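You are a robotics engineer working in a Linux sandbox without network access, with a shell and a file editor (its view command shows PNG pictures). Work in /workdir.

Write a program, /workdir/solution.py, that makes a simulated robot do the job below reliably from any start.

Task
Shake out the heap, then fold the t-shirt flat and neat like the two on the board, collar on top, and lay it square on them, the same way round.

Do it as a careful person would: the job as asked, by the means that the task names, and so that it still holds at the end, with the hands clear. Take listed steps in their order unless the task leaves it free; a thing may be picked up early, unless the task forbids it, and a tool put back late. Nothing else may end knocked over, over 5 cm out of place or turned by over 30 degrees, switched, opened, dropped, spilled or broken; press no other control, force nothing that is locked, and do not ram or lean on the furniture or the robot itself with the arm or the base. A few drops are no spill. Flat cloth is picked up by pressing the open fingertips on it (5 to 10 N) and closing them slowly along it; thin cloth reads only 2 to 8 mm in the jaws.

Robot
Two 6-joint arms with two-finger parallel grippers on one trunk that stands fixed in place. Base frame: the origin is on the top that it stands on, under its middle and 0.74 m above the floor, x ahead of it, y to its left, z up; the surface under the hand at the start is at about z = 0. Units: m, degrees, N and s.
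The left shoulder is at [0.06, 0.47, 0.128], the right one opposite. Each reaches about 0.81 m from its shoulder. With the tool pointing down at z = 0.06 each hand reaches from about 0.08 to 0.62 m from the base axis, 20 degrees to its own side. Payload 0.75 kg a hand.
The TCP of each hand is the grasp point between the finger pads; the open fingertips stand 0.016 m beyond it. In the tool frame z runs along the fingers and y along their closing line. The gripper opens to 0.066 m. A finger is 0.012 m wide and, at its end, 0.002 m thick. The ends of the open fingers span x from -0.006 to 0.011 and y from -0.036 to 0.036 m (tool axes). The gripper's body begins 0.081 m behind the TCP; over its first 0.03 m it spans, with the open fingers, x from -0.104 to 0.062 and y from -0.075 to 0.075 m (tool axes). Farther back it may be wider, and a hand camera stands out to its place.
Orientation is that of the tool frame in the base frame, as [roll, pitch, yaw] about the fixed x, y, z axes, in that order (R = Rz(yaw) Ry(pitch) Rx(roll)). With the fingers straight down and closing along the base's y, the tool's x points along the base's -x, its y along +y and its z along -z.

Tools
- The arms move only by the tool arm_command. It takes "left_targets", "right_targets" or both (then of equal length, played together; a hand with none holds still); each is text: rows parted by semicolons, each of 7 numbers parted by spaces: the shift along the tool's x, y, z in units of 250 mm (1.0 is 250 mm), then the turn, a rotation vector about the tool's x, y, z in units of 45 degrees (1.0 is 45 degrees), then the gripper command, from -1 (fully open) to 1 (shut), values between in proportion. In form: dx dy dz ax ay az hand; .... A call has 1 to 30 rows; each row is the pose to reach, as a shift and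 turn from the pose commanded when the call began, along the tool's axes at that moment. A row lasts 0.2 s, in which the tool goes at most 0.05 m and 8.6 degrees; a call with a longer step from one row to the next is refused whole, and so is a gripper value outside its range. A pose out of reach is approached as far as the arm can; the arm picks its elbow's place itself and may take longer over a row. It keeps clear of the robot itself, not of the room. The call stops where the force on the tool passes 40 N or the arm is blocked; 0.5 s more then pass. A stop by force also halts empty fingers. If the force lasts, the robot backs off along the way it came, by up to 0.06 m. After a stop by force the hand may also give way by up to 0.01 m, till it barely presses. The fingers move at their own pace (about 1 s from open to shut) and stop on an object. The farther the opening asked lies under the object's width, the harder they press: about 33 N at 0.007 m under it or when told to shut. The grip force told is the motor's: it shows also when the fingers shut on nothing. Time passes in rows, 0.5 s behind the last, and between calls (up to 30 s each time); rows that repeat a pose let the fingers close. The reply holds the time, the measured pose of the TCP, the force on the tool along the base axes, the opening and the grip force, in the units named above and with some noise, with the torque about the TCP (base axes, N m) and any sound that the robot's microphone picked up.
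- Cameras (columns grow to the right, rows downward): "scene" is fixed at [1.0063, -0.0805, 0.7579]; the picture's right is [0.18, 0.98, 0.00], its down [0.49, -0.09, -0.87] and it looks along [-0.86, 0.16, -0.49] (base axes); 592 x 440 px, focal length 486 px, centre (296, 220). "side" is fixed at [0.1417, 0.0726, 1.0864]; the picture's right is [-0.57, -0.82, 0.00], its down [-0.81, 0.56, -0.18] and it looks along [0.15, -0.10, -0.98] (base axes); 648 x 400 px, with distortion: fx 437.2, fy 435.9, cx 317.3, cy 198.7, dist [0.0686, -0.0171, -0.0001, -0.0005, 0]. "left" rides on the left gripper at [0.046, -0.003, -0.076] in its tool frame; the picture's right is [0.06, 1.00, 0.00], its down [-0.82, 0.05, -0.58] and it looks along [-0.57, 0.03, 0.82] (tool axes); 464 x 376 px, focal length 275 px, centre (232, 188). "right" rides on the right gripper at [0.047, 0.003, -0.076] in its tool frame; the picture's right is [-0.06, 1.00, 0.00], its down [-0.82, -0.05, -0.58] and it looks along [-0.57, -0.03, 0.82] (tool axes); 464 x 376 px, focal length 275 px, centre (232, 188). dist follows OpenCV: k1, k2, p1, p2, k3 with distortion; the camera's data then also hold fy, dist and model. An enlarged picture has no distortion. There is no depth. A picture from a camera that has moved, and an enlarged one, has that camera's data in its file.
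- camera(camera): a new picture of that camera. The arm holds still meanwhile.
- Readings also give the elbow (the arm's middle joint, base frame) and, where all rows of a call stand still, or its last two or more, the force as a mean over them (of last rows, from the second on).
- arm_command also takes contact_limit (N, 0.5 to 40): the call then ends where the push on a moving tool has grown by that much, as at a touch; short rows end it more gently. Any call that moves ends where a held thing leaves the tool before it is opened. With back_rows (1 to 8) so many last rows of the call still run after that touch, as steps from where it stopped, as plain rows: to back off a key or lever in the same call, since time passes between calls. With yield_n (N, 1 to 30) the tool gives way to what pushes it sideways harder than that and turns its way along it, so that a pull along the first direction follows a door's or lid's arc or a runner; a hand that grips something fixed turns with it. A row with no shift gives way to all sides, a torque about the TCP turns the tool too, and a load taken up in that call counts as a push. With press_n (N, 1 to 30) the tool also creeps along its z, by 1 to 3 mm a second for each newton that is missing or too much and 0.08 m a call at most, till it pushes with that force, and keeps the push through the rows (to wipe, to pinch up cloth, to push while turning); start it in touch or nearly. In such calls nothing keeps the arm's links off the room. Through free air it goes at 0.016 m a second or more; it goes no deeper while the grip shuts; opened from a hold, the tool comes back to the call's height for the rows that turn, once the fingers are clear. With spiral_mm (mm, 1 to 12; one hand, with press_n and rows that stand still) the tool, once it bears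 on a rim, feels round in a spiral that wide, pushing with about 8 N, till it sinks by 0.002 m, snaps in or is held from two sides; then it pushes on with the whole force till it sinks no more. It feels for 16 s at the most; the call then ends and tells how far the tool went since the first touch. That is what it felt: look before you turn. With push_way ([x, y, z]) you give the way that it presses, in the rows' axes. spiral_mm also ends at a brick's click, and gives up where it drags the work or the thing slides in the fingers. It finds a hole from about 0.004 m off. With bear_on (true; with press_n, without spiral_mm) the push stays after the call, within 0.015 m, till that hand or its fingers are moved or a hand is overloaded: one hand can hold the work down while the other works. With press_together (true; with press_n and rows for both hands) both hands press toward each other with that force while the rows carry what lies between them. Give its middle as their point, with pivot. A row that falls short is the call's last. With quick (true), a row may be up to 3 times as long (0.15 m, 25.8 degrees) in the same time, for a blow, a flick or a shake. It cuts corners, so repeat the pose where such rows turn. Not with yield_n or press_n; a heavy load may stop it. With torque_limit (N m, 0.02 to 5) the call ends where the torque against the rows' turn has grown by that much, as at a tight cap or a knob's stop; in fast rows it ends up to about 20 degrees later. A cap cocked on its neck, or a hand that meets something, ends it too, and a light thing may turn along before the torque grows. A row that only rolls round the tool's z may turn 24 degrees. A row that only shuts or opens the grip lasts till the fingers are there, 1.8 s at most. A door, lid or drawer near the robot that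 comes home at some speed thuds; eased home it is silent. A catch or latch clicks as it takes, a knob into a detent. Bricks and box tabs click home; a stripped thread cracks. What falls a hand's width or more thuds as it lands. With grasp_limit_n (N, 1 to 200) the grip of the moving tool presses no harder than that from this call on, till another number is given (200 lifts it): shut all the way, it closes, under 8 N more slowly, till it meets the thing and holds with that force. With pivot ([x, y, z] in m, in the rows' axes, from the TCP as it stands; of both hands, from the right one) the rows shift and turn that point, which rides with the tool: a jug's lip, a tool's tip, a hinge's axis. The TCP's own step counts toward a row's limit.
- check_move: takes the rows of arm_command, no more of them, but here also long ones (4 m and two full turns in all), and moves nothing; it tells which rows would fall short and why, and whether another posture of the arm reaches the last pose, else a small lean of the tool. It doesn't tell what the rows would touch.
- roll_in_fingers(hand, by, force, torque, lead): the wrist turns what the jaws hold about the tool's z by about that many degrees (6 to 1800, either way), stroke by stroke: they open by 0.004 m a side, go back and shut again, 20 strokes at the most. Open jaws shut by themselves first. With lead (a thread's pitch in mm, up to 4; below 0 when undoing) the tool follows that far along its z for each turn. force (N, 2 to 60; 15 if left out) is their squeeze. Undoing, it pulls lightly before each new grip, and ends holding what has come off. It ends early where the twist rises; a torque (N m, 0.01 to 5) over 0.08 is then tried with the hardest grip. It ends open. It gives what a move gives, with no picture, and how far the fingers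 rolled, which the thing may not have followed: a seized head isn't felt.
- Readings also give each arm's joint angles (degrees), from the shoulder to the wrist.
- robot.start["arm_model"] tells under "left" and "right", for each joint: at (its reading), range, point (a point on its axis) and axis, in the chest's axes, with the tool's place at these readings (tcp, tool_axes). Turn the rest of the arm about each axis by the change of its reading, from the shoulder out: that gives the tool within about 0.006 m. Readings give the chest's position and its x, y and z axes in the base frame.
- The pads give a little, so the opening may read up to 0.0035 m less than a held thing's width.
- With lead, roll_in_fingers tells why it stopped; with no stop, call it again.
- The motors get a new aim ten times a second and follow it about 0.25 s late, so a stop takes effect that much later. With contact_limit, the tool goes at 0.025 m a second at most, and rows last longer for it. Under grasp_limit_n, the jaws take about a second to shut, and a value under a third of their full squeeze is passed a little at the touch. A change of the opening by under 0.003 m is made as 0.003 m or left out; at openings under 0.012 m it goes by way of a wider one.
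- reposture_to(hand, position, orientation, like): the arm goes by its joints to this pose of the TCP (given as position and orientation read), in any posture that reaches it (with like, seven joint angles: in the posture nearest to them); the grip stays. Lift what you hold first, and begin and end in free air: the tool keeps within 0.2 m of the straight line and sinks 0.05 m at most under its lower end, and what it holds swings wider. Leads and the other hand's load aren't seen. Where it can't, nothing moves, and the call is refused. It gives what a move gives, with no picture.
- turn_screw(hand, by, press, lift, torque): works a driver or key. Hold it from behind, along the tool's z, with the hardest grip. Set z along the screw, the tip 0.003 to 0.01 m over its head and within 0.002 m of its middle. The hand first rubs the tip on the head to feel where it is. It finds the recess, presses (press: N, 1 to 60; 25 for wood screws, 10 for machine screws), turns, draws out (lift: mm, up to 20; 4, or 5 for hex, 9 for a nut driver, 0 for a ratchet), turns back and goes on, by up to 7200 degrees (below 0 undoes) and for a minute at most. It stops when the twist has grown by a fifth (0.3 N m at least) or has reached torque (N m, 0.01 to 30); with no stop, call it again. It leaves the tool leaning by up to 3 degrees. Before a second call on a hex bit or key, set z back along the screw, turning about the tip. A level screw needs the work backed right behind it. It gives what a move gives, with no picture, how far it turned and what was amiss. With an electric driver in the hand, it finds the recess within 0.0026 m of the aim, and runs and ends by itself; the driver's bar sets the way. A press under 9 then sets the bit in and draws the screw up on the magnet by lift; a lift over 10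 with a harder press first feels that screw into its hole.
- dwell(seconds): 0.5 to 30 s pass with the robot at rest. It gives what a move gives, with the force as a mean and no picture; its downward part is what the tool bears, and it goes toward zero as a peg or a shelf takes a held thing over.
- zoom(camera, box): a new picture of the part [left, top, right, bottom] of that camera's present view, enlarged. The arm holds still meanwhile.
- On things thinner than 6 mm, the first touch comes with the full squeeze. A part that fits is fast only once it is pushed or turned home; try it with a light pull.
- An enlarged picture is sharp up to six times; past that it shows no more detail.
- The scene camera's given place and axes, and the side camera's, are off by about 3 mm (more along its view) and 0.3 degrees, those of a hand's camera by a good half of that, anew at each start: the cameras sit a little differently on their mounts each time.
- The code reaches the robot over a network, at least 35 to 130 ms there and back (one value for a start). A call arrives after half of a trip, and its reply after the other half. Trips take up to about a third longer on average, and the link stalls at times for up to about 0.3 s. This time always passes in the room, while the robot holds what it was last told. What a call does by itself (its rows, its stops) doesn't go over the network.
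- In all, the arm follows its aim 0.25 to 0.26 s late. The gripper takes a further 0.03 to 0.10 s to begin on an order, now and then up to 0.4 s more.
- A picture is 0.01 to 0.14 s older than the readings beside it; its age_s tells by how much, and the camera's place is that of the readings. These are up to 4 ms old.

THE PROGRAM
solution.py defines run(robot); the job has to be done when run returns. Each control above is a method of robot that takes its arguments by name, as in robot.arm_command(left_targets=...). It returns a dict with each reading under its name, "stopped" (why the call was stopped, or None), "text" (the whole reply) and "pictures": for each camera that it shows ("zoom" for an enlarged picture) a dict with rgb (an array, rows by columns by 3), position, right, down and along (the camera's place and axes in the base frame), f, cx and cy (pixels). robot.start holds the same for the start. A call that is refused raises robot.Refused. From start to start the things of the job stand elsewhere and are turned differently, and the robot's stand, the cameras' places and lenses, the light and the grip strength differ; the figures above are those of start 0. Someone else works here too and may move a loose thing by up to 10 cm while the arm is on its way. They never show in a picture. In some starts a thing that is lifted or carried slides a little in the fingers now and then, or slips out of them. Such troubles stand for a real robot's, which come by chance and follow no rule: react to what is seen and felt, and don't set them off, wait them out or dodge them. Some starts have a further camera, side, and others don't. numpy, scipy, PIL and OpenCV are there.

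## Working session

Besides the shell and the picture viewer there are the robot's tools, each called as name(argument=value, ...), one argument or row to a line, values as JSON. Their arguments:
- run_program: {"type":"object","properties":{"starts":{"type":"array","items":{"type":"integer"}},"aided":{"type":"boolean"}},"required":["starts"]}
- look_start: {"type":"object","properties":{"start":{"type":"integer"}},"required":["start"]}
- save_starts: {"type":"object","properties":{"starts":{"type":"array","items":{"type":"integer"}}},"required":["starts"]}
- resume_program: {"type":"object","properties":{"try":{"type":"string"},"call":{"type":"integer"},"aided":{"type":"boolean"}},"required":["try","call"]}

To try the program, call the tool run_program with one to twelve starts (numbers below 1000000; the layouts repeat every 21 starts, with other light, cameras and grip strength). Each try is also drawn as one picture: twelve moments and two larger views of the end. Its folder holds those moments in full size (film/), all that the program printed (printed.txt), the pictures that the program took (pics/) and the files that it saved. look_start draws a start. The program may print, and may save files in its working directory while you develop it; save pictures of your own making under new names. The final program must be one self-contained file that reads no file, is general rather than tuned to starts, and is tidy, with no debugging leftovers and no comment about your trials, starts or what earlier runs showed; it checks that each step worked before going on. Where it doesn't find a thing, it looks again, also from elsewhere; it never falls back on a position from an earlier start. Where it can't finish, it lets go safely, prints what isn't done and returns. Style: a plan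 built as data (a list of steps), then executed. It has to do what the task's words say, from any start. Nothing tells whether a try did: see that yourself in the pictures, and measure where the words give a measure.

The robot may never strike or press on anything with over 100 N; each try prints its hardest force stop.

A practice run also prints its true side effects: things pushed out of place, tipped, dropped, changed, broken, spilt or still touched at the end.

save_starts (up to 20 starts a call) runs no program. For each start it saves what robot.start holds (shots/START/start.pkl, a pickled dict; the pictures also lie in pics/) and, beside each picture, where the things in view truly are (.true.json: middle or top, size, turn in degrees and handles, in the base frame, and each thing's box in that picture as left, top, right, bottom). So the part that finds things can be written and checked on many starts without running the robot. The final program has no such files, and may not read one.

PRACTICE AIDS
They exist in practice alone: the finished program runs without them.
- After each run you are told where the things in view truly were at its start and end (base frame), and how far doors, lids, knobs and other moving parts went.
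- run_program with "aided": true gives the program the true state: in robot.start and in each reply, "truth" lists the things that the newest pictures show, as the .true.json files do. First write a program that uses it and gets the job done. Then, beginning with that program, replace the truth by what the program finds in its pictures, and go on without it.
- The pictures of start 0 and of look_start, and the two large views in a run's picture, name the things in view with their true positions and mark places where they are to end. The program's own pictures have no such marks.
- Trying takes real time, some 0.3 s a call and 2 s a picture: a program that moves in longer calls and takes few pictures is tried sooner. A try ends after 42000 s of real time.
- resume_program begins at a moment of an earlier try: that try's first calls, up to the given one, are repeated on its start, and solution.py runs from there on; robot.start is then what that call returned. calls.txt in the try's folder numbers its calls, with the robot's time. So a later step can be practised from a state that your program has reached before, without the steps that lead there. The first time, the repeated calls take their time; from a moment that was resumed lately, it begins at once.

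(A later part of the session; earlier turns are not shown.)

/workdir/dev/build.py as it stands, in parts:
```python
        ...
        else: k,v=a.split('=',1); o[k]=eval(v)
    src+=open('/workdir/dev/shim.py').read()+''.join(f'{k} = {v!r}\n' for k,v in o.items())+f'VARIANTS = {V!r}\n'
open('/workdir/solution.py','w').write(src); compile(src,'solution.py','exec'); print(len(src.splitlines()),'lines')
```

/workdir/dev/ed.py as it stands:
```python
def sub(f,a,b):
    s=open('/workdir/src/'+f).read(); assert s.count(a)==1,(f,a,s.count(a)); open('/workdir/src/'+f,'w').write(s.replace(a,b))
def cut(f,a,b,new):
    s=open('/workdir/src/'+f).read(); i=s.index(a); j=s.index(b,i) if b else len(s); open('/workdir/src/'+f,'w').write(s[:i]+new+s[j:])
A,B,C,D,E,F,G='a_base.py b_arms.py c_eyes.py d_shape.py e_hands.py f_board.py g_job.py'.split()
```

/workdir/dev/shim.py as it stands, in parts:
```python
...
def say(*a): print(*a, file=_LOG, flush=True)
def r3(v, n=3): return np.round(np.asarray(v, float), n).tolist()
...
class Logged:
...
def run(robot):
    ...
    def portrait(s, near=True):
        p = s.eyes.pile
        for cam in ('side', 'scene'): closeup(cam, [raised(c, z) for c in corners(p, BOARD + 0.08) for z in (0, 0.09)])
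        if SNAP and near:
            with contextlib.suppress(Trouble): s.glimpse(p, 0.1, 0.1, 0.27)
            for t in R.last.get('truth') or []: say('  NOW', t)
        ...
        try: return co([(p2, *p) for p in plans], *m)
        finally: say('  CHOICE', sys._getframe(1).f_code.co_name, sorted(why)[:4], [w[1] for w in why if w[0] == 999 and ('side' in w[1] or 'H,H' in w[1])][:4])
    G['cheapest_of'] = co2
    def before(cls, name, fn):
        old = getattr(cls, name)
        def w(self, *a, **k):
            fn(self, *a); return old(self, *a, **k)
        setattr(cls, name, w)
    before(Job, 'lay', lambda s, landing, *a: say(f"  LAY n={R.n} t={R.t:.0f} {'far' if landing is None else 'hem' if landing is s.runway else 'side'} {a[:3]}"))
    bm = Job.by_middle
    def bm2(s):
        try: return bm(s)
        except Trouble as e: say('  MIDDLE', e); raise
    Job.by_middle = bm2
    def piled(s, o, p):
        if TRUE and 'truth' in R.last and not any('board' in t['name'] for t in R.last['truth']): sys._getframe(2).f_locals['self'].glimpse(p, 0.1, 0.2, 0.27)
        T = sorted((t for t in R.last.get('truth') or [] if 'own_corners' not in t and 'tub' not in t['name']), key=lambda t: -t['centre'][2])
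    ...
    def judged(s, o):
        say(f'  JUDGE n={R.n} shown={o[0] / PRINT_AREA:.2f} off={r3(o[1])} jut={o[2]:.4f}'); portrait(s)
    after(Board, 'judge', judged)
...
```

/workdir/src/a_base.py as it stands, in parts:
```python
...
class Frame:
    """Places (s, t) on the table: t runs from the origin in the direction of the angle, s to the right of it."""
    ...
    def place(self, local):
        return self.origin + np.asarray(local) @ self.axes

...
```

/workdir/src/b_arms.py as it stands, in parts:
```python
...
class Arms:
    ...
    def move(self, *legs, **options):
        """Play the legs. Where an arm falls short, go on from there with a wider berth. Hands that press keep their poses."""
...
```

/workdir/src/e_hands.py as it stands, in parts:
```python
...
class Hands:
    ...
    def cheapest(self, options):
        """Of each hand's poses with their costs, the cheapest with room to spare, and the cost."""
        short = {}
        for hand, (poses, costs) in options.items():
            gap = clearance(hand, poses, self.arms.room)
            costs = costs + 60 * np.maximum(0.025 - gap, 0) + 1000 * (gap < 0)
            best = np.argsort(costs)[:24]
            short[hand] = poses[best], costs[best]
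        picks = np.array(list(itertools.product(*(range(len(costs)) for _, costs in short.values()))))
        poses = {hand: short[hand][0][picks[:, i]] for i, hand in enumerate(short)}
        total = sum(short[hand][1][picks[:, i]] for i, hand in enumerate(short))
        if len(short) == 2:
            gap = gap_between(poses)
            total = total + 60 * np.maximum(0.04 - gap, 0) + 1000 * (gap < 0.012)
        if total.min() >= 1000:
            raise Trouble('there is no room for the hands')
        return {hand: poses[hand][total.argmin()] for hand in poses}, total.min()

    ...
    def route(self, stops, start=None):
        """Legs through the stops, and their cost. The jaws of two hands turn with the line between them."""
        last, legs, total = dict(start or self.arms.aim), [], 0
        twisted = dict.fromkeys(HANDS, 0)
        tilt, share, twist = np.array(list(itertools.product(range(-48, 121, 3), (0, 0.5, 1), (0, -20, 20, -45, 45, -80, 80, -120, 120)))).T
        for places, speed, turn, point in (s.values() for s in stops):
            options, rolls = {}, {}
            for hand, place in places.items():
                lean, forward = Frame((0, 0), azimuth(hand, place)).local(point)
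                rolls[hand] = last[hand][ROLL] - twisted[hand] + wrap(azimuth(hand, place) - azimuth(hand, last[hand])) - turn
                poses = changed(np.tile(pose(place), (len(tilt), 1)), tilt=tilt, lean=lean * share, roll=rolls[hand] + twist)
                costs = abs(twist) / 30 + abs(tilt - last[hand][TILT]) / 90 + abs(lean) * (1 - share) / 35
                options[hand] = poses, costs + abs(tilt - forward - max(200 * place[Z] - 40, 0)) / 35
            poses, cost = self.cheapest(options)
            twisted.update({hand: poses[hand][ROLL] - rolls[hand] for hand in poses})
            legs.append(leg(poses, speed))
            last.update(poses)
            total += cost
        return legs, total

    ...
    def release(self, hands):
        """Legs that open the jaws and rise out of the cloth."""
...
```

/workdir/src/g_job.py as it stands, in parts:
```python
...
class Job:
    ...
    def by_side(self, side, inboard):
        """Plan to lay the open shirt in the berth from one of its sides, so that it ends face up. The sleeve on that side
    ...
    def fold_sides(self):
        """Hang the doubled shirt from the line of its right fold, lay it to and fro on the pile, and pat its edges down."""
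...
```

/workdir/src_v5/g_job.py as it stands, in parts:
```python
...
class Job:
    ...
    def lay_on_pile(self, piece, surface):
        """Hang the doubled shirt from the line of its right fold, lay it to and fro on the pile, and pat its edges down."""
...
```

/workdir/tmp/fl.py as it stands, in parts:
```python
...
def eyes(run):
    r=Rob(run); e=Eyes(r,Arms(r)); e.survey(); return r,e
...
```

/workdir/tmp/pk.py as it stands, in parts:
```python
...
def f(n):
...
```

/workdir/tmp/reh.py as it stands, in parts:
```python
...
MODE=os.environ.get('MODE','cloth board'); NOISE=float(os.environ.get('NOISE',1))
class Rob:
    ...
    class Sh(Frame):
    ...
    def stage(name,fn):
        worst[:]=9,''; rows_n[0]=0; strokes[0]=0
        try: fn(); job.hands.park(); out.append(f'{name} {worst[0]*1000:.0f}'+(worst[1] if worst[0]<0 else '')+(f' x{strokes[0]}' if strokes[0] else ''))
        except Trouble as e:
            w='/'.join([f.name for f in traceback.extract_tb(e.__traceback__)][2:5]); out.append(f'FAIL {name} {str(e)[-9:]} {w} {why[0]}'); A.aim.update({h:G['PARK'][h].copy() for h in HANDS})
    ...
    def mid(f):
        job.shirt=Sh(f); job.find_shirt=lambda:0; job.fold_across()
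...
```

```bash
cd /workdir; cat src/g_job.py
```

```text
HANG, STRETCH, LEAN_BACK = 0.26, 0.006, 18  # how high and how taut the shirt hangs from its middle, and how the fingers lean
# The way of the hands over the pile, as s and height: down and across, then back over the first layer.
FORTH = (0.08, 0.365), (-0.1075, 0.2)
BACK = (-0.05, 0.125), (0, 0.06), (0.0825, 0.022)
PATS = (0.08, -0.085), (-0.08, -0.085), (-0.08, 0), (-0.08, 0.07), (0.08, 0.07), (0.08, 0)
LAYS, BLIND_LAYS = 16, 8  # the shirt is shaken out afresh after so many lays, or so many in a row that do not open it


def cheapest_of(plans, complaint='there is no way to take hold of the shirt'):
    """Of the plans that can be made, the one that costs least. Each is a planner with its arguments, and tells its cost first."""
    made = []
    for planner, *arguments in plans:
        with contextlib.suppress(Trouble):
            made.append(planner(*arguments))
    require(made, complaint)
    return min(made, key=lambda plan: plan[0])[1:]


class Job:
    """The steps of the job. Each checks its result and raises Trouble if it falls short."""

    def __init__(self, robot):
        self.arms = Arms(robot)
        self.eyes = Eyes(robot, self.arms)
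        self.hands = Hands(self.arms, self.eyes)
        self.board = Board(self.arms, self.eyes, self.hands)
        self.missed, self.laid = [], []

    def look(self, height=0.005):
        self.hands.park()
        self.view = self.eyes.look(height)
        return self.view

    def survey(self):
        self.hands.park()
        self.eyes.survey()
        self.sites = Sites(self.eyes)
        self.runway, self.berth, self.pocket = self.sites.runway(), self.sites.berth(), self.sites.pocket()

    def pinch(self, poses):
        """Pinch, and remember where that fails."""
        try:
            self.hands.pinch(poses, self.view)
        except Miss:
            self.missed += [p[:2] for hand, p in poses.items() if not self.arms.holds(hand)]
            raise

    def misses_at(self, *places):
        return sum(distance(missed, place) < 0.012 or 0.5 * (distance(missed, place) < 0.03) for missed in self.missed for place in places)

    def repeats(self, *kinds):
        """How many lays in a row were lately of these kinds."""
        return len(list(itertools.takewhile(kinds.__contains__, reversed(self.laid))))

    def hangs(self):
        return any(self.arms.aim[hand][Z] > 0.12 for hand in self.hands.holding())

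    def pick_up(self):
        """Take the shirt with one hand: by a corner, or else anywhere on the free table."""
        def plan(hand, tip):
            place = tip.grip + 0.015 * np.asarray(tip.inward)
            poses, cost = self.hands.pinches({hand: (place, tip.inward)})
            return cost / 10 - tip.boldness + self.misses_at(place) + distance(place, SHOULDER[hand][:2]), poses

        view = self.look()
        depth = np.minimum(view.depth, view.room)
        require(depth.max() > 0.008, 'the shirt is not on the table')
        corners = [*tips(view), Tip(GRID.reshape(-1, 2)[depth.argmax()], (1, 0))]
        self.pinch(*cheapest_of(itertools.product([plan], HANDS, corners)))

    def trail(self, hand):
        """Shake the shirt in one hand and trail it along the table."""
        self.hands.park([other(hand)])
        lane = self.sites.lane(hand)
        self.hands.hoist({hand: raised(lane.place((0, TRAIL - 0.1)), TRAIL + 0.13)})
        self.hands.carry([stop({hand: raised(lane.place((0, TRAIL)), TRAIL + 0.03)}, 0.4), stop({hand: raised(lane.origin, 0.07)}, 0.3)])
        self.view, self.unseen, self.laid = self.eyes.look(), None, []

    def shake_out(self):
        """Shake the shirt out. If it had to be picked up, do so again by the corner that hung lowest."""
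        if self.hangs():
            return self.trail(self.hands.holding()[0])
        self.pick_up()
        holder, = self.hands.holding()
        self.trail(holder)
        with contextlib.suppress(Miss):
            self.pinch(cheapest_of(self.corner_plans([holder]))[0])
            self.trail(other(holder))

    def lay(self, kind, landing, width, drop, tail=1, expected=None):
        """Hang the shirt from both hands, that far apart, shake it, and draw it onto the table. It hangs that far down,
        must not touch too soon, and trails from the landing along t or, with a tail of -1, against it."""
        def aloft(height):
            shifts = itertools.product(np.arange(-0.1, 0.11, 0.02), np.arange(0, 0.3, 0.01), (0, -12, -24))
            for aside, short, turn in sorted(shifts, key=lambda shift: np.abs(shift) @ (1.5, 1, 0.002)):
                frame = Frame(landing.place((aside, tail * (0.44 - short))), landing.angle + turn)
                there = abreast(frame, width, 0, height)
                reached = all(distance(p, SHOULDER[hand]) < 0.765 and distance(p[:2], SHOULDER[hand][:2]) > 0.23 for hand, p in there.items())
                ahead = frame.local((0, 0))[1] < -0.035
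                if reached and ahead and lookup(self.eyes.sweep, frame.place(lattice(0.15, 0.01, 0.05))).min() > -0.025:
                    return there, 0.44 - short
            raise Trouble('there is no room to hang the shirt')

        landing = landing or self.sites.landing(width)
        self.unseen, self.expected, self.missed = landing.local(GRID)[..., 1] * tail < 0.02, expected, []
        self.laid.append(kind)
        self.hands.hoist(aloft(max(drop + 0.04, 0.47))[0])
        start, travel = aloft(drop + 0.02)
        above = abreast(landing, width, 0, max(drop - 1.05 * travel, 0.06))
        ends = abreast(landing, width, 0, 0.03 if tail > 0 else 0.055)
        self.hands.carry([stop(start, 0.3, line_turn(self.arms.aim, start)), stop(above, 0.25, line_turn(start, above)), stop(ends, 0.2)])

    def hold(self, places, ways, ends, leeway=90):
        """The pinches for the hands that are given a way of closing, and their cost. Both go on from their places to their ends."""
        require(all(lookup(self.eyes.room, places[hand]) > 0.005 for hand in ways), 'those places are not on the free table')
        turn = line_turn(places, ends)
        require(abs(turn) < 125, 'the arms would cross')
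        targets = {hand: (places[hand], way) for hand, way in ways.items()}
        return self.hands.pinches(targets, ends, turn, leeway, kept=[hand for hand in HANDS if hand not in ways])

    def by_corners(self, *corners):
        """Plan to lay the shirt out from a corner for each hand; a hand that is given none keeps its hold. The hem is best:
        two of its corners, or one with the nearer of the two that are held. Else corners far apart are good."""
        taken = {hand: tip for hand, tip in zip(HANDS, corners) if tip}
        places = {hand: taken[hand].grip if hand in taken else self.arms.aim[hand][:2] for hand in HANDS}
        apart = min(distance(*places.values()), 0.52)
        require(taken and apart > 0.15, 'the corners are too close')
        if len(taken) == 1:
            (free, tip), = taken.items()
            hem = tip.is_hem and self.arms.holds(free) and apart < min(distance(self.arms.aim[free][:2], tip.grip), 0.37)
        else:
            hem = span_hem(self.view, *corners)
        width = HEM_HOLD if hem else min(round(apart + 0.05, 2), 0.43)
        poses, cost = self.hold(places, {hand: tip.inward for hand, tip in taken.items()}, abreast(self.runway, width, 0, 0))
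        cost = cost / 20 - np.mean([tip.boldness + 0.3 * tip.is_square - self.misses_at(tip.grip) for tip in taken.values()])
        if hem:
            expected = Frame(self.runway.place((0, -SIDE_GRIPS[0, 1])), self.runway.angle)
            return cost - 1.5 - len(taken) / 2 + self.repeats('hem'), poses, ('hem', self.runway, width, 0.46, 1, expected)
        cost += 0.5 * any(tip.is_hem for tip in taken.values()) * (len(self.hands.holding()) == 2)
        return cost - 2 * apart + 0.3 * len(taken), poses, ('blind', None, width, 0.39 if apart > 0.42 else 0.49)

    def corner_plans(self, holding):
        corners = [tip for tip in tips(self.view) if all(distance(tip.grip, self.arms.aim[hand][:2]) > 0.1 for hand in holding)][:6]
        pairs = [pair for pair in itertools.permutations(corners, 2) if not holding or len(holding) == 2 and span_hem(self.view, *pair)]
        pairs += [(None, tip) if hand == 'left' else (tip, None) for hand in holding for tip in corners]
        return [(self.by_corners, *pair) for pair in pairs]

    def by_side(self, side, inboard):
        """Plan to lay the open shirt in the berth from one of its sides, so that it ends face up. The sleeve on that side
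        falls over the front. Drawn away from the mast, that is the left one, which does no harm."""
        tail, width = side if self.shirt.face_up else -side, SIDE_HOLD + 0.25 * inboard
        landing = Frame(self.berth.place((0.14 * tail, SIDE_GRIPS[:, 1].mean())), self.berth.angle + 90)
        places = dict(zip(HANDS, self.shirt.side_grips(side, inboard)))
        poses, cost = self.hold(places, dict.fromkeys(HANDS, self.shirt.axes[0]), abreast(landing, width, 0, 0))
        cost = cost / 20 + 5 * inboard + self.misses_at(*places.values())
        kind, drop, worth = ('left', 0.33, 4.5) if tail < 0 else ('right', 0.38, 3.9)
        return cost - worth + self.repeats('left', 'right'), poses, (kind, landing, width, drop, tail, self.berth)

    def by_middle(self):
        """The line of the cross fold, the pinches at its ends and the slack between them, if the shirt lies face up and
        flat enough. The more often it has been laid, the less is asked."""
        def plan(*insets):
            places = {hand: fold.place((s, 0)) for hand, s in zip(HANDS, (far + insets[0], near - insets[1]))}
            poses, cost = self.hold(places, dict.fromkeys(HANDS, fold.axes[1]), abreast(self.pocket, 2 * SIDE, 0, 0), 0)
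            return cost + 40 * sum(insets) + 2 * self.misses_at(*places.values()), fold, poses, np.clip(2 * SIDE - near + far, 0, 0.02)

        shirt, grace = self.shirt, 0.005 * min(len(self.laid) - self.laid.count('blind'), 4)
        require(shirt and area(self.view.marks) > 0.7 * PRINT_AREA and not self.repeats('right'), 'the shirt does not lie open and face up')
        name = lettering(shirt.marks, shirt.angle)
        foot = np.percentile(name.local(shirt.marks)[:, 1], 2)
        require(abs(wrap(name.angle - shirt.angle)) < 13 and abs(foot + PRINT_HEIGHT) < 0.011, 'the front of the shirt is wrinkled')
        fold = Frame(name.place((0, foot - FOOT + CROSS_FOLD)), name.angle)
        hem, top = borders(self.view, fold, 1, (-0.08, 0.08)) + CROSS_FOLD
        far, near = np.median(borders(self.view, fold, 0, -np.arange(0.01, 0.07, 0.01)), 1).clip(-SIDE - 0.01, SIDE + 0.01)
        require(hem.max() < HEM + 0.055 + grace and top.min() > COLLAR - 0.05 - grace and near - far > 0.32 - grace, 'the shirt does not lie flat')
        return cheapest_of(itertools.product([plan], *[(0.022, 0.036, 0.05)] * 2))

    def find_shirt(self):
        """Look at the shirt. If it lies open, with its collar away from the left arm, let go of it for a clear view."""
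        self.hands.park([hand for hand in HANDS if not self.arms.holds(hand)])
        self.view, self.shirt = self.eyes.look(), None
        if self.unseen is not None:
            fits = (Shirt(self.view, near, self.unseen) for near in dict.fromkeys((self.expected, None)))
            self.shirt = next((fit for fit in fits if fit.is_open() and abs(wrap(fit.angle + 30)) < 85), None)
        if self.shirt and self.hands.holding():
            self.hands.park()
            self.find_shirt()

    def next_lay(self):
        """The best pinches for another lay, and how to lay the shirt from them."""
        sides = list(itertools.product([self.by_side], (-1, 1), (0, 0.04, 0.08))) if self.shirt else []
        return cheapest_of(sides + self.corner_plans(self.hands.holding()))

    def spread(self):
        """Lay the shirt out by ever better grips, till it lies face up and can be taken by its middle."""
        ropes = 0
        for count in itertools.count():
            require(not self.hangs(), 'the shirt hangs from a hand')
            self.find_shirt()
            with contextlib.suppress(Trouble):
                return self.by_middle()
            ropes = ropes + 1 if area(self.view.cloth) < 0.05 and self.unseen is not None else 0
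            require(ropes < 2, 'the shirt is twisted')
            poses, how = self.next_lay()
            require(count < LAYS and (how[0] != 'blind' or self.repeats('blind') < BLIND_LAYS), 'the shirt does not come to lie flat')
            with contextlib.suppress(Miss, Slip):
                self.pinch(poses)
                self.lay(*how)

    def fold_across(self):
        """Hang the shirt from its middle and draw it down with the hem half underneath."""
        def across(frame, t, z):
            return abreast(Frame(frame.place((grips.mean(), 0)), frame.angle), np.ptp(grips) + slack + STRETCH, t, z)

        self.hands.park()
        self.find_shirt()
        fold, poses, slack = self.by_middle()
        self.pinch(poses)
        grips, back = fold.local([poses[hand][:2] for hand in HANDS])[:, 0], LEAN_BACK * self.pocket.axes[1]
        self.hands.carry([stop(across(fold, 0, HANG), 0.2), stop(across(self.pocket, RUN_UP, HANG), 0.2, wrap(self.pocket.angle - fold.angle))])
        self.hands.carry([stop(across(self.pocket, RUN_UP, 0.235), 0.15), stop(across(self.pocket, 0.05, 0.05), 0.15, point=back),
                          stop(across(self.pocket, 0, 0.025), 0.1, point=back)], exact=True)

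    def measure_piece(self):
        """Find the doubled shirt: its length, and its frame, which begins at the fold and runs through the print."""
        view, lines = self.look(0.008), np.arange(-0.05, 0.111, 0.01)
        require(area(view.marks) > 0.75 * PRINT_AREA, 'the front of the shirt does not show')
        name = lettering(GRID[view.marks], self.pocket.angle)
        skew = np.degrees(np.polyfit(lines, borders(view, name, 1, lines)[0], 1)[0])
        frame = Frame(name.origin, name.angle + skew / 2)
        fold, top = borders(view, frame, 1, (-0.055, 0.055)).mean(1)
        self.piece, self.length = Frame(frame.place((0, fold)), frame.angle), top - fold
        require(abs(self.length - FOLDED[1]) < 0.022 and abs(skew) < 10, 'the shirt is not doubled square')
        require(borders(view, self.piece, 0, FOLD_GRIPS)[1].min() > SIDE_FOLD + 0.025, 'the side of the shirt is not spread')

    def fetch(self):
        """Bring the board to where both hands reach it."""
        self.board.find()
        self.board.home = self.board.home or self.eyes.pile
        edge = outline(self.view.cloth)[::10]
        self.board.bring(BAY, 0.018, 8, edge[distance(edge, BAY.origin) < 0.22])

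    def fold_sides(self):
        """Hang the doubled shirt from the line of its right fold, lay it to and fro on the pile, and pat its edges down."""
        def over(s, z):
            return lengthwise(pile, s, FOLD_GRIPS - self.length / 2 + (-STRETCH / 4, STRETCH / 4), PILE_TOP + z)

        def plan(*signs):
            places = lengthwise(piece, SIDE_FOLD, FOLD_GRIPS, 0)
            poses, cost = self.hands.pinches({hand: (places[hand], sign * piece.axes[0]) for hand, sign in zip(HANDS, signs)}, leeway=45, flips=[0])
            return cost + self.hands.route(lift + forth + back, poses)[1], poses

        self.measure_piece()
        pile, piece = self.eyes.pile, self.piece
        lift = [stop(lengthwise(piece, 0.07, FOLD_GRIPS, 0.2), 0.25), stop(lengthwise(piece, 0.05, FOLD_GRIPS, 0.46), 0.25),
                stop(over(0.08, 0.42), 0.2, wrap(pile.angle - piece.angle))]
        forth, back = ([stop(over(s, z), 0.15) for s, z in way] for way in (FORTH, BACK))
        self.pinch(*cheapest_of(itertools.product([plan], (1, -1), (1, -1))))
        self.board.top = PILE_TOP + THICKNESS
        self.hands.carry(lift)
        self.hands.carry(forth, exact=True)
        self.hands.carry(back, exact=True)
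        self.hands.park(['right'])
        self.board.pat(PATS)

    def inspect(self):
        """See from above that the shirt lies smooth and square on the pile."""
        shown, offset, turn, jutting = self.board.judge()
        require(jutting < 0.04, 'cloth juts out of the pile')
        require(shown > 0.75 * PRINT_AREA and abs(offset).max() < 0.027 and abs(turn) < 14, 'the shirt does not lie square')

    def put_back(self):
        if self.board.home:
            self.board.bring(self.board.home, 0.028, 16)

    def put_down(self):
        """Let the shirt down onto the free table."""
        hand, spot = self.hands.holding()[0], self.pocket.place((0.06, 0.1))
        self.hands.park([other(hand)])
        self.hands.hoist({hand: raised(spot, 0.55)})
        self.hands.carry([stop({hand: raised(spot, 0.1)}, 0.4)])

    def make_room(self):
        """After a mishap at the pile, get the shirt off it and the board back to its place."""
        if self.board.top > PILE_TOP:
            with contextlib.suppress(Trouble):
                if not self.hands.holding():
                    self.pick_up()
            if not self.hands.holding():
                pile = self.eyes.pile
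                self.hands.park()
                self.hands.pinch(self.hands.pinches({'left': (pile.origin, pile.axes[0])}, surface=PILE_TOP + 0.006)[0], None)
            self.put_down()
            self.board.top = PILE_TOP
        if self.board.home:
            self.board.track(self.eyes.pile)
            self.put_back()

    def withdraw(self):
        """Leave things safe, however far the job has got."""
        for action in [self.put_down] * self.hangs() + [self.hands.park, self.put_back, self.hands.park]:
            with contextlib.suppress(Trouble):
                action()


# The steps: what each does, how, and the step to go back to if it goes wrong. After a mere miss a step is begun again.
PLAN = [('look the table over', Job.survey, Job.survey),
        ('make room', Job.make_room, Job.make_room),
        ('shake out the heap', Job.shake_out, Job.shake_out),
        ('spread the shirt', Job.spread, Job.shake_out),
        ('fold the shirt across', Job.fold_across, Job.spread),
        ('check the cross fold', Job.measure_piece, Job.shake_out),
        ('fetch the board', Job.fetch, Job.fetch),
        ('fold the sides under on the pile', Job.fold_sides, Job.make_room),
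        ('check the shirt on the pile', Job.inspect, Job.make_room),
        ('put the board back', Job.put_back, Job.put_back)]
SETBACKS, PATIENCE = 20, 1000  # after so many setbacks or seconds, nothing is begun again


def run(robot):
    job, steps, index, setbacks = Job(robot), [step for _, step, _ in PLAN], 0, 0
    while index < len(PLAN):
        name, step, fallback = PLAN[index]
        try:
            step(job)
            index += 1
        except Trouble as trouble:
            print(f'Could not {name}: {trouble}.')
            setbacks += 1
            if setbacks > SETBACKS or job.arms.reading['time_s'] > PATIENCE:
                break
            if not isinstance(trouble, Miss):
                index = steps.index(fallback)
    job.withdraw()
    print('Not done: ' + ', '.join(name for name, *_ in PLAN[index:]) + '.' if index < len(PLAN) else 'Done.')
```

```bash
cd /workdir; cat > tmp/p.py <<'E'
from ed import *
S='/workdir/dev/shim.py'
s=open(S).read()
s=s.replace("""lambda s, landing, *a: say(f"  LAY n={R.n} t={R.t:.0f} {'far' if landing is None else 'hem' if landing is s.runway else 'side'} {a[:3]}"))""","""lambda s, kind, landing, *a: say(f"  LAY n={R.n} t={R.t:.0f} {kind} {a[:3]}"))""")
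s=s.replace("""off={r3(o[1])} jut={o[2]:.4f}'); portrait(s)""","""off={r3(o[1])} turn={o[2]:.1f} jut={o[3]:.3f}'); portrait(s)""")
open(S,'w').write(s)
E
PYTHONPATH=dev python tmp/p.py; cat tmp/reh.py; cat tmp/rep.py; grep -n "far\|side" tmp/seq.py tmp/dec.py | head
```

```text
"""rehearse all motions of fold stage without cloth"""
import sys,pickle,time,traceback,os; os.environ['OPENBLAS_NUM_THREADS']='1'; sys.path[:0]=['/workdir/sim']
from h import build
import numpy as np
PILES=[(-.30,.14,29),(-.215,.145,53),(-.22,.17,58),(-.24,.16,37),(-.34,.15,41),(-.27,.21,50),(-.27,.16,28),(-.33,.2,38),(-.27,.086,50),(-.3,.17,56),(-.3,.2,20),(-.3,.16,24),(-.28,.235,25),(-.29,.07,57),(-.24,.157,53),(-.2,.1,50),(-.27,.22,73),(-.34,.19,55),(-.255,.23,48),(-.33,.17,48),(-.31,.22,18)]
MODE=os.environ.get('MODE','cloth board'); NOISE=float(os.environ.get('NOISE',1))
class Rob:
    def __init__(s,n): s.start=pickle.load(open(f"/workdir/shots/{n}/start.pkl",'rb'))
    def camera(s,camera): return s.start
def one(n):
    G=build(eval(os.environ.get('OVER','{}'))); out=[]; globals().update({k:G[k] for k in('Frame','HANDS','Trouble')})
    job=G['Job'](Rob(n)); A=job.arms; job.hands.park=lambda *a:0; job.survey(); del job.hands.park; S=job.sites; worst=[9,'']; room0=A.room; rows_n=[0]
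    def send(rows,options):
        allr={h:rows.get(h,np.tile(A.aim[h],(len(next(iter(rows.values()))),1))) for h in HANDS}; rows_n[0]+=len(allr['left'])+1.5
        for nm,g in [(h,G['clearance'](h,rows[h],A.room)) for h in rows]+[('gap',G['gap_between'](allr))]:
            if g.min()<worst[0]: p=allr.get(nm,allr['left'])[g.argmin()]; worst[:]=g.min(),f"{nm[0]}:{[f.name for f in traceback.extract_stack()[-4:-2]]}{p[:3].round(2)}{p[3:6].round().astype(int)}".replace("'",'')
        for h,p in rows.items(): A.aim[h]=p[-1].copy()
        return True
    A.send=send; A.measured=lambda h:A.aim[h]; A.holds=lambda h:A.aim[h][6]==0; job.eyes.has_moved=lambda *a:False; job.eyes.look=lambda *a:type('V',(),{'cloth':0})
    job.view=None; ch=job.hands.cheapest; why=['']
    def ch2(o):
        try: return ch(o)
        except Trouble:
            why[0]=' '.join(f"{h[0]}{p[0,:3].round(2)} {G['clearance'](h,p,A.room).max()*1000:.0f}/{G['clearance'](h,p,[]).max()*1000:.0f} r{abs(p[:,5]).min():.0f}" for h,(p,c) in o.items()); raise
    job.hands.cheapest=ch2
    rg=np.random.RandomState(n); x,y,a=PILES[n%21]; B=job.board; strokes=[0]
    def locate(e,m=0): job.eyes.note_pile(Frame(e.origin+rg.normal(0,.005,2)*NOISE,e.angle+rg.normal(0,2)*NOISE)); strokes[0]+=1; job.hands.park()
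    B.locate=locate; B.find=lambda:job.eyes.note_pile(Frame((x,y),a)); job.inspect=lambda:0
    class Sh(Frame):
        lacking=0
        def __init__(s,f,up=True): super().__init__(f.origin+rg.normal(0,.008,2)*NOISE,f.angle+rg.normal(0,3)*NOISE); s.face_up=up; s.marks=s.place([(0,G['PRINT'])])
        def side_grips(s,side): return s.place(G['SIDE_GRIPS']*(side,1))
    G['borders']=lambda v,f,axis,l:np.array([[-.168]*len(l),[.168]*len(l)] if axis==0 else [[-.24]*len(l),[.21]*len(l)])
    job.side_lays=0
    def stage(name,fn):
        worst[:]=9,''; rows_n[0]=0; strokes[0]=0
        try: fn(); job.hands.park(); out.append(f'{name} {worst[0]*1000:.0f}'+(worst[1] if worst[0]<0 else '')+(f' x{strokes[0]}' if strokes[0] else ''))
        except Trouble as e:
            w='/'.join([f.name for f in traceback.extract_tb(e.__traceback__)][2:5]); out.append(f'FAIL {name} {str(e)[-9:]} {w} {why[0]}'); A.aim.update({h:G['PARK'][h].copy() for h in HANDS})
    f=job.berth; hem=Frame(job.runway.place((0,.226)),job.runway.angle)
    def side(f,up):
        job.shirt=Sh(f,up); ok=[]
        for sd in(-1,1):
            try: ok.append(job.by_side(sd))
            except Trouble: pass
        if not ok: raise Trouble('no side')
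        c,poses,how=min(ok,key=lambda p:p[0]); out.append(f'{len(ok)}{how[3]:+d}'); job.hands.pinch(poses,None); job.lay(*how)
    def hemlay():
        F=S.landing(.42); T=G['Tip']; e=((.2,0),(0,.2)); tips=[T(F.place((s,.28)),-F.axes[1],.5,e) for s in(-.15,.15)]
        c,poses,how=job.by_corners(*tips); job.hands.pinch(poses,None); job.lay(*how)
    def mid(f):
        job.shirt=Sh(f); job.find_shirt=lambda:0; job.fold_across()
    job.hands.park()
    if 'lays' in MODE:
        stage('H',hemlay); stage('Hup',lambda:side(hem,True)); stage('Hdn',lambda:side(hem,False)); stage('Bup',lambda:side(f,True)); stage('Bdn',lambda:side(f,False)); stage('HX',lambda:mid(hem))
    job.length=.24; job.measure_piece=lambda:0; job.piece=job.pocket
    job.view=type('V',(),{'cloth':G['painted'](job.pocket.place([(-.168,0),(.168,0),(.168,.08),(.212,.055),(.265,.155),(.05,.24),(-.265,.155)]))})
    if 'cloth' in MODE: stage('X',lambda:mid(f))
    if 'board' in MODE: stage('fetch',job.fetch)
    else: B.home=Frame((x,y),a); job.eyes.note_pile(Frame(G['BAY'].origin+rg.uniform(-.014,.014,2)*NOISE,G['BAY'].angle+rg.uniform(-8,8)*NOISE))
    if 'cloth' in MODE: stage('Z',job.fold_sides)
    if 'cloth' in MODE: stage('re',lambda:job.lay_on_pile(Frame(job.eyes.pile.place((0,-.12)),job.eyes.pile.angle),.056))
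    if 'board' in MODE: stage('back',job.put_back); out.append(f'{(job.eyes.pile.origin-B.home.origin).round(3)} {job.eyes.pile.angle-B.home.angle:.0f}')
    return f'{n} '+' | '.join(out)
if __name__=='__main__':
    from multiprocessing import Pool
    with Pool(2) as p: print('\n'.join(p.map(one,[int(a) for a in sys.argv[1:]] or range(21),1)))
"""offline replay of saved pictures through src/: Rep(run).at(n) then use .eyes"""
from v import *
cv2.setNumThreads(1)
def build(over={}):
    G={}
    for f in sorted(os.listdir('/workdir/src')):
        if f.endswith('.py'): exec(compile(open('/workdir/src/'+f).read(),f,'exec'),G)
    G.update(over); return G
class Rep:
    def __init__(s,G,run,survey=True):
        s.G,s.run=G,run; s.poses={}; s.aims={}; s.truth={}; cur={h:G['PARK'][h].copy() for h in G['HANDS']}; aim=dict(cur); n=0; s.where={}
        for l in open(f'/workdir/runs/{run}/log.txt'):
            m=re.match(r'\[(\d+) t=([\d.]+) .*?\] (\S+) (\S*)',l)
            if m: n=int(m[1]); s.poses[n]=cur=dict(cur); s.aims[n]=aim=dict(aim); s.where[n]=m[4]
            if 'TRUTH' in l: s.truth[n]=json.loads(l.split('TRUTH')[1])
            m=re.match(r'\s+([lr]) aim=(\[.*?\]) (\[.*?\]) got=(\[.*?\]) (\[.*?\])',l)
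            if m: h='left' if m[1]=='l' else 'right'; cur[h]=np.array(eval(m[4])+eval(m[5])+[0]); aim[h]=np.array(eval(m[2])+eval(m[3])+[0])
        if os.path.exists(f'/workdir/runs/{run}/my002_side.png'): s.files={c[0]:(c[1],c[4]) for c in calls(run)}
        else:
            import rv; s.files={c[0]:(c[1],c[4]) for c in rv.calls(run)}
        s.start={'pictures':{'side':0,'scene':0}}; s.room=[]; s.eyes=G['Eyes'](s,s)
        if survey: s.at(min(s.files)); s.eyes.survey()
    def at(s,n): s.n=n; s.aim=s.aims[n]; return s
    def measured(s,h): return s.poses[s.n][h]
    def camera(s,camera):
        n=next(k for k in sorted(s.files) if k>=s.n and s.files[k][0]==camera); p=pic(s.files[n][1])
        return {'pictures':{camera:{k:(np.array(v) if isinstance(v,list) else v) for k,v in p.items()}}}
tmp/seq.py:22:            k=next((i for i,x in enumerate(C) if x[0]>n and x[1]=='side' and 'has_moved' not in x[2]),None)
tmp/dec.py:12:        nxt=ev[j+1][0] if j+1<len(ev) else 9999; laid=[] if kind=='trail' else laid+[{'far':'blind','side':'right','side-':'left'}.get(kind,kind)]
tmp/dec.py:13:        looks=[x[0] for x in C if n<x[0]<min(nxt,n+14) and x[1]=='side' and 'find_shirt' in x[2]]
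tmp/dec.py:19:        J.unseen=None if kind=='trail' else F.local(GRID)[...,1]*tail<.02; J.expected=Frame(F.place((0,.226)),F.angle) if kind=='hem' else J.berth if kind.startswith(('side','left','right')) else None; J.laid=laid
tmp/dec.py:25:        if os.environ.get('OPEN') and not (J.shirt or parked or kind in('hem','side','side-')): continue
```

```bash
cd /workdir; cat > tmp/p.py <<'E'
S='/workdir/tmp/reh.py'
s=open(S).read()
a=s.index("    class Sh(Frame):"); b=s.index("    def stage(name,fn):")
s=s[:a]+'''    class Sh(Frame):
        def __init__(s,f,up=True):
            super().__init__(f.origin+rg.normal(0,.008,2)*NOISE,f.angle+rg.normal(0,3)*NOISE); s.face_up=up
            s.marks=s.place([(u,t) for u in np.arange(-.06,.061,.004) for t in (.115,.121,.127)]+[(u,t) for u in (-.01,0,.01) for t in np.arange(.033,.1,.004)])
        def side_grips(s,side,inboard): return s.place((G['SIDE_GRIPS']+[(0,0),(-inboard,.3*inboard)])*(side,1))
    G['borders']=lambda v,f,axis,l:np.array([[-.168]*len(l),[.168]*len(l)] if axis==0 else [[-.24]*len(l),[.21]*len(l)])
    G['span_hem']=lambda *a:True
'''+s[b:]
s=s.replace("""        for sd in(-1,1):
            try: ok.append(job.by_side(sd))""","""        for sd,ib in [(a,b) for a in (-1,1) for b in (0,.04,.08)]:
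            try: job.laid=[]; ok.append(job.by_side(sd,ib))""").replace("{how[3]:+d}","{how[0][0]}{how[2]:.3f}")
s=s.replace("job.shirt=Sh(f); job.find_shirt","job.laid=['hem']; job.view=type('V',(),{'marks':np.ones(700)}); job.shirt=Sh(f); job.find_shirt")
s=s.replace("""    job.view=type('V',(),{'cloth':G['painted']""","""    if 'cloth' in MODE: stage('X',lambda:mid(f))
    job.view=type('V',(),{'cloth':G['painted']""").replace("""    if 'cloth' in MODE: stage('X',lambda:mid(f))
    if 'board'""","""    if 'board'""")
s=s.replace("""    if 'cloth' in MODE: stage('re',lambda:job.lay_on_pile(Frame(job.eyes.pile.place((0,-.12)),job.eyes.pile.angle),.056))
""","")
s=s.replace("stage('Z',job.fold_sides)","stage('Z',lambda:(job.fold_sides(),A.move(*job.hands.release(['left']),G['leg']({'left':G['LOOKOUT']},.5,swing=True)),out.append(str((A.aim['left']-G['LOOKOUT']).round()[3:6]))))")
open(S,'w').write(s)
E
python tmp/p.py; time MODE="lays" python tmp/reh.py 2>&1 | cut -c1-260; time MODE=cloth python tmp/reh.py 2>&1 | cut -c1-200
```

```text
0 H 10 | 3r0.378 | Hup 11 | 3l0.378 | Hdn 7 | 6l0.378 | Bup 7 | 6l0.378 | Bdn 7 | HX 7
1 H 2 | 3r0.378 | Hup 13 | 3l0.378 | Hdn 1 | 6l0.378 | Bup 1 | 3l0.378 | Bdn 1 | HX 18
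2 H 6 | 3r0.378 | Hup 6 | 3l0.378 | Hdn 10 | 6l0.378 | Bup 10 | 6l0.378 | Bdn 10 | HX 10
3 H 22 | 3r0.378 | Hup 16 | 3l0.378 | Hdn 12 | 6l0.378 | Bup 6 | 6l0.378 | Bdn 13 | HX 5
4 H 13 | 3r0.378 | Hup 8 | 3l0.378 | Hdn 6 | 6l0.378 | Bup 16 | 6l0.378 | Bdn 16 | HX 13
5 H 6 | 2r0.378 | Hup 4 | 2l0.378 | Hdn 6 | 6l0.378 | Bup 6 | 6l0.378 | Bdn 17 | HX 16
6 H 15 | 3r0.378 | Hup 18 | 3l0.378 | Hdn 0 | 6l0.378 | Bup 0 | 3l0.378 | Bdn 0 | HX 20
7 H 7 | 3r0.378 | Hup 15 | 3l0.378 | Hdn 4 | 6l0.378 | Bup 9 | 6l0.378 | Bdn 9 | HX 9
8 H 9 | 3r0.378 | Hup 8 | 3l0.378 | Hdn 2 | 6l0.378 | Bup 6 | 6l0.378 | Bdn 5 | HX 17
9 H 1 | 3r0.378 | Hup 7 | 3l0.378 | Hdn 8 | 6l0.378 | Bup 8 | 6l0.378 | Bdn 8 | HX 15
10 H 13 | 3r0.378 | Hup 1 | 3l0.378 | Hdn -0r:[pinch, move][0.47 0.07 0.04][26  7 13] | 6l0.378 | Bup -2r:[pinch, move][0.44 0.1  0.15][40 23 25] | 6l0.378 | Bdn 15 | HX -1r:[park, move][0.16 0.04 0.17][-3 18  8]
11 H 11 | 3r0.378 | Hup 3 | 3l0.378 | Hdn 10 | 6l0.378 | Bup 15 | 6l0.378 | Bdn 17 | HX 11
12 H -1r:[hoist, move][0.41 0.04 0.06][17 23 69] | 3r0.378 | Hup -2r:[pinch, move][0.48 0.06 0.04][26  6 12] | 2l0.388 | Hdn 1 | 3r0.378 | Bup 21 | 3l0.378 | Bdn -1r:[park, move][0.4  0.06 0.17][ 24   0 -63] | HX 1
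13 H 20 | 3r0.378 | Hup 13 | 3l0.378 | Hdn -2r:[pinch, move][0.49 0.04 0.15][33 16 24] | 6l0.378 | Bup 10 | 6l0.378 | Bdn 10 | HX 14
14 H 21 | 3r0.378 | Hup 4 | 3l0.378 | Hdn 8 | 6l0.378 | Bup 1 | 6l0.378 | Bdn 8 | HX 14
15 H 22 | 3r0.378 | Hup 8 | 3l0.378 | Hdn -0r:[pinch, move][ 0.49 -0.01  0.15][22 16 34] | 6l0.378 | Bup 3 | 6l0.378 | Bdn 3 | HX 18
16 H 2 | 3r0.378 | Hup -1r:[pinch, move][0.48 0.03 0.01][18  0  0] | 3l0.378 | Hdn 4 | 6l0.378 | Bup 13 | 6l0.378 | Bdn 16 | HX 23
17 H 8 | 3r0.378 | Hup 10 | 2l0.378 | Hdn -1r:[park, move][0.41 0.07 0.17][ 27   0 106] | 6l0.378 | Bup -1r:[park, move][0.41 0.07 0.17][ 27   0 -21] | 6l0.378 | Bdn 11 | HX -1r:[park, move][0.16 0.04 0.17][-3 18  8]
18 H 2 | 2r0.378 | Hup -1l:[pinch, move][ 0.11 -0.07  0.15][  0   0 -91] | 2l0.378 | Hdn 5 | 3r0.378 | Bup 8 | 3l0.378 | Bdn 0 | HX -1r:[pinch, move][ 0.32 -0.    0.04][-13  13 -45]
19 H 0 | 3r0.378 | Hup 14 | 3l0.378 | Hdn 1 | 6l0.378 | Bup 1 | 6l0.378 | Bdn 14 | HX 15
20 H 1 | 3r0.378 | Hup 15 | 3l0.378 | Hdn 15 | 6l0.378 | Bup 17 | 6l0.378 | Bdn 19 | HX 4
0 X 25 | FAIL Z the shirt fold_sides/cheapest_of/require l[0.23 0.06 0.2 ] 157/197 r3 r[0.35 0.02 0.2 ] 112/159 r3
1 X 26 | FAIL Z the shirt fold_sides/cheapest_of/require l[0.23 0.06 0.2 ] 156/200 r2 r[0.35 0.02 0.2 ] 116/166 r4
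2 X 27 | [0. 0. 0.] | Z 5
3 X 25 | [0. 0. 0.] | Z 1
4 X 13 | FAIL Z the shirt fold_sides/cheapest_of/require l[-0.08  0.1   0.07] 28/73 r19 r[0.04 0.08 0.07] 19/19 r19
5 X 16 | [0. 0. 0.] | Z -2r:[pinch, move][0.33 0.04 0.04][ 0  0 79]
6 X 21 | [0. 0. 0.] | Z -1l:[pat, move][-0.08  0.11  0.12][  9  -2 -13]
7 X 22 | [0. 0. 0.] | Z 0
8 X 25 | FAIL Z the shirt fold_sides/cheapest_of/require l[0.23 0.05 0.2 ] 155/189 r7 r[0.35 0.02 0.2 ] 108/160 r7
9 X -1r:[pinch, move][0.11 0.03 0.15][-11 -14  50] | [0. 0. 0.] | Z -0r:[pinch, move][0.34 0.03 0.04][-2 -9 78]
10 X -1r:[park, move][0.16 0.04 0.17][-3 18  7] | [0. 0. 0.] | Z 0
11 X 10 | FAIL Z the shirt fold_sides/cheapest_of/require l[-0.1   0.09  0.07] 29/70 r9 r[0.03 0.1  0.07] 20/20 r11
12 X 15 | [0. 0. 0.] | Z 7
13 X 14 | FAIL Z the shirt fold_sides/cheapest_of/require l[-0.09  0.11  0.07] 30/77 r12 r[0.04 0.1  0.07] 26/26 r14
14 X 24 | FAIL Z the shirt fold_sides/cheapest_of/require l[0.23 0.03 0.2 ] 154/186 r14 r[0.36 0.01 0.2 ] 123/164 r15
15 X 27 | [0. 0. 0.] | Z 4
16 X 26 | FAIL Z the shirt fold_sides/cheapest_of/require l[-0.09  0.09  0.07] 29/70 r13 r[0.04 0.09 0.07] 20/20 r14
17 X -1r:[park, move][0.16 0.04 0.17][-3 18  6] | [0. 0. 0.] | Z 0
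18 X 10 | [0. 0. 0.] | Z -0r:[park, move][0.05 0.1  0.17][ 9  0 93]
19 X 18 | FAIL Z the shirt fold_sides/cheapest_of/require l[-0.09  0.09  0.07] 29/66 r14 r[0.03 0.08 0.07] 16/16 r15
20 X 4 | FAIL Z the shirt fold_sides/cheapest_of/require l[-0.09  0.1   0.07] 29/74 r19 r[0.03 0.09 0.07] 20/20 r19
real	0m45.469s
user	1m24.483s
sys	0m0.810s

real	0m30.626s
user	0m59.170s
sys	0m0.489s
```

```bash
cd /workdir; grep -n "FOLD_GRIPS =" src_v5/*.py src_v4/*.py; for g in "(.022,.15)" "(.02,.152)" "(.018,.15)" "(.018,.154)"; do echo $g; OVER="{'FOLD_GRIPS':np.array($g)}" MODE=cloth python tmp/reh.py 2>&1 | grep -c FAIL; done
```

```text
src_v5/a_base.py:34:FOLD_GRIPS = np.array([0.022, 0.17])  # a side fold is held that far from the cross fold
src_v4/a_base.py:33:FOLD_GRIPS = np.array([0.022, 0.18])  # a side fold is held that far from the cross fold
(.022,.15)
4
(.02,.152)
1
(.018,.15)
2
(.018,.154)
2
```

```bash
cd /workdir/tmp; cat zl.py; python zl.py 018/40 018/41 018/42 018/43 018/45 018/47 018/52 018/55 2>&1 | cut -c1-260
```

```text
from seq import *
def blocks(run):
    B={}; n=0
    for l in open(f'/workdir/runs/{run}/log.txt'):
        m=re.match(r'\[(\d+) ',l)
        if m: n=int(m[1]); B[n]=l
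        elif n: B[n]+=l
    return B
def fr(o,a): a=np.radians(a); T=np.array([np.cos(a),np.sin(a)]); S=np.array([T[1],-T[0]]); return lambda q:np.round([(np.array(q[:2])-o)@S,(np.array(q[:2])-o)@T,*q[2:]],3)*1000
if __name__=='__main__':
  for a in sys.argv[1:]:
    run=a.replace('/','_start'); TR,got,ev,W,T=parse(run); B=blocks(run); F=None
    for n,b in B.items():
        m=re.search(r'PIECE (\[.*?\]) (\S+) length=(\S+)',b)
        if m: F=fr(np.array(eval(m[1])),float(m[2])); L=m[3]
        if 'lay_on_pile/pinch' in W[n] and 'press_n' in b and F:
            t0=TR[max(k for k in TR if k<n)]; op=re.findall(r'op=(\S+) gf=(\S+)',b); print(a,n,'L',L,'op',op,'l',F(got[n]['l']),'r',F(got[n]['r']),'hems',*[F(q) for q in t0['own_corners'][:2]]); F=None
            k=next((k for k in B if k>n and k<n+4 and ' zoom ' in B[k][:60]),None)
            if k:
                l,r=got[k]['l'],got[k]['r']; G=fr(l[:2],np.degrees(np.arctan2(*(r-l)[1::-1]))); t=TR[k]
                print('      hang op',re.findall(r'op=(\S+)',B[k-1]),'r',G(r-(0,0,l[2])),'hems',*[G(np.array(q)-(0,0,l[2])) for q in t['own_corners']],'neck',G(np.array(t['neck'])-(0,0,l[2])))
018/40 136 L 0.260 op [('0.0022', '20.0'), ('0.0068', '11.5')] l [95. 26.  7.] r [ 88. 154.   1.] hems [-114.  187.  -53.] [129. 182.   2.]
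      hang op ['0.0022', '0.0059'] r [  0. 121.  -8.] hems [ -20.  185. -268.] [-10. 127. -71.] [  43.   99. -130.] [ -45.  119. -339.] neck [ 22. 199. -95.]
018/41 145 L 0.223 op [('0.0042', '5.8'), ('0.0067', '6.2')] l [96. 28.  5.] r [ 87. 171.   9.] hems [-142.  148.  -77.] [100. 128.   1.]
      hang op ['0.0038', '0.0036'] r [ -0. 147.  -7.] hems [  17.  139. -332.] [-13. 173. -84.] [-20.  96. -21.] [  -5.   94. -336.] neck [-38. 183. -75.]
018/42 162 L 0.237 op [('0.0041', '4.7'), ('0.006', '4.1')] l [93. 27.  4.] r [ 89. 169.   4.] hems [-150.  205.  -10.] [152. 175.   2.]
      hang op ['0.0019', '0.0029'] r [  0. 148.  -2.] hems [  28.   -7. -357.] [ -63.  -52. -230.] [  22.  130. -145.] [ -46.   84. -354.] neck [ -10.  216. -113.]
018/43 221 L 0.232 op [('0.0061', '3.6'), ('0.0027', '33.1')] l [94. 27.  7.] r [ 89. 174.   8.] hems [-96. 236. -16.] [166. 160.   2.]
      hang op ['0.0032', '0.0023'] r [  0. 141.  -6.] hems [  31.   19. -308.] [  27.  -84. -207.] [  43.   58. -136.] [ -10.   66. -329.] neck [ -6. 182. -76.]
018/45 128 L 0.230 op [('0.0053', '3.1'), ('0.003', '30.2')] l [92. 29.  7.] r [ 90. 171.   2.] hems [-82. 105.   2.] [145. 186.   2.]
      hang op ['0.0018', '0.0028'] r [ -0. 141.  -6.] hems [  56.  -21. -367.] [ -64.  -61. -261.] [  35.  102. -161.] [ -67.   98. -340.] neck [  6. 195. -92.]
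018/47 239 L 0.258 op [('0.0028', '33.1'), ('0.0043', '33.1')] l [96. 29.  2.] r [ 87. 156.   2.] hems [-111.  192.  -57.] [182. 208.   2.]
      hang op ['0.0022', '0.0034'] r [  0. 123.  -8.] hems [  54.  131. -251.] [   1.  129. -113.] [  25.   82. -152.] [ -30.  107. -332.] neck [ -4. 220. -85.]
018/52 160 L 0.236 op [('0.006', '6.0'), ('0.0034', '32.8')] l [97. 28.  6.] r [ 86. 171.   7.] hems [-97. 211. -58.] [148. 192.   2.]
      hang op ['0.0016', '0.0026'] r [ -0. 148.  -5.] hems [  35.  157. -257.] [ 11. 154. -90.] [  42.   85. -152.] [ -15.  105. -277.] neck [-37. 193. -77.]
018/55 229 L 0.233 op [('0.0', '2.2'), ('0.0043', '33.3')] l [94. 26.  4.] r [ 92. 169.   4.] hems [-54. 137.   7.] [161. 204.   2.]
018/55 240 L 0.236 op [('0.0019', '32.9'), ('0.0076', '5.1')] l [96. 25.  4.] r [ 91. 168.   4.] hems [-53. 140.   7.] [165. 212.   3.]
      hang op ['0.0018', '0.0046'] r [ -0. 146.  -6.] hems [  -8.  209. -244.] [ 14. 179. -67.] [   9.   92. -132.] [ -46.  108. -334.] neck [-21. 216. -83.]
```

```bash
cd /workdir; cat > tmp/p.py <<'E'
from ed import *
sub(E,"""            best = np.argsort(costs)[:24]
""","""            best = np.unique(costs, return_index=True)[1][:36]
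""")
E
cp src/e_hands.py tmp/e_bak.py; python - <<'E'
s=open('/workdir/src/e_hands.py').read()
s=s.replace("""        tilt, share, twist = np.array(list(itertools.product(range(-48, 121, 3), (0, 0.5, 1), (0, -20, 20, -45, 45, -80, 80, -120, 120)))).T
        for places, speed, turn, point in (s.values() for s in stops):
""","""        for places, speed, turn, point in (s.values() for s in stops):
            shares, twists = (0, 0.5, 1) if point.any() else (0,), (0, -20, 20, -45, 45, -80, 80, -120, 120)
            tilt, share, twist = np.array(list(itertools.product(range(-48, 121, 3), shares, twists))).T
""")
open('/workdir/src/e_hands.py','w').write(s)
E
MODE=cloth python tmp/reh.py 2>&1 | cut -c1-200
```

```text
0 X 25 | [0. 0. 0.] | Z 1
1 X 26 | [0. 0. 0.] | Z -0l:[pat, move][-0.08  0.11  0.12][  9  -2 -15]
2 X 27 | [0. 0. 0.] | Z 10
3 X 25 | [0. 0. 0.] | Z -2r:[park, move][0.04 0.1  0.17][ 9  0 83]
4 X 13 | [0. 0. 0.] | Z 3
5 X 16 | [0. 0. 0.] | Z -2r:[pinch, move][0.33 0.04 0.04][ 0  0 79]
6 X 21 | [0. 0. 0.] | Z -1l:[pat, move][-0.08  0.11  0.12][  9  -2 -13]
7 X 22 | [0. 0. 0.] | Z 0
8 X 25 | [0. 0. 0.] | Z 5
9 X -1r:[pinch, move][0.11 0.03 0.15][-11 -14  50] | [0. 0. 0.] | Z -1r:[park, move][0.02 0.09 0.11][  0   0 100]
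10 X -1r:[park, move][0.16 0.04 0.17][-3 18  7] | [0. 0. 0.] | Z 0
11 X 10 | [0. 0. 0.] | Z -0l:[pat, move][-0.1   0.09  0.17][ 0  0 21]
12 X 15 | [0. 0. 0.] | Z 7
13 X 14 | [0. 0. 0.] | Z 9
14 X 24 | [0. 0. 0.] | Z 2
15 X 27 | [0. 0. 0.] | Z 4
16 X 26 | [0. 0. 0.] | Z -1l:[pat, move][-0.08  0.1   0.12][ 17  -5 -17]
17 X -1r:[park, move][0.16 0.04 0.17][-3 18  6] | [0. 0. 0.] | Z 0
18 X 10 | [0. 0. 0.] | Z -0r:[park, move][0.05 0.1  0.17][ 9  0 93]
19 X 18 | [0. 0. 0.] | Z 0
20 X 4 | [0. 0. 0.] | Z 2
```

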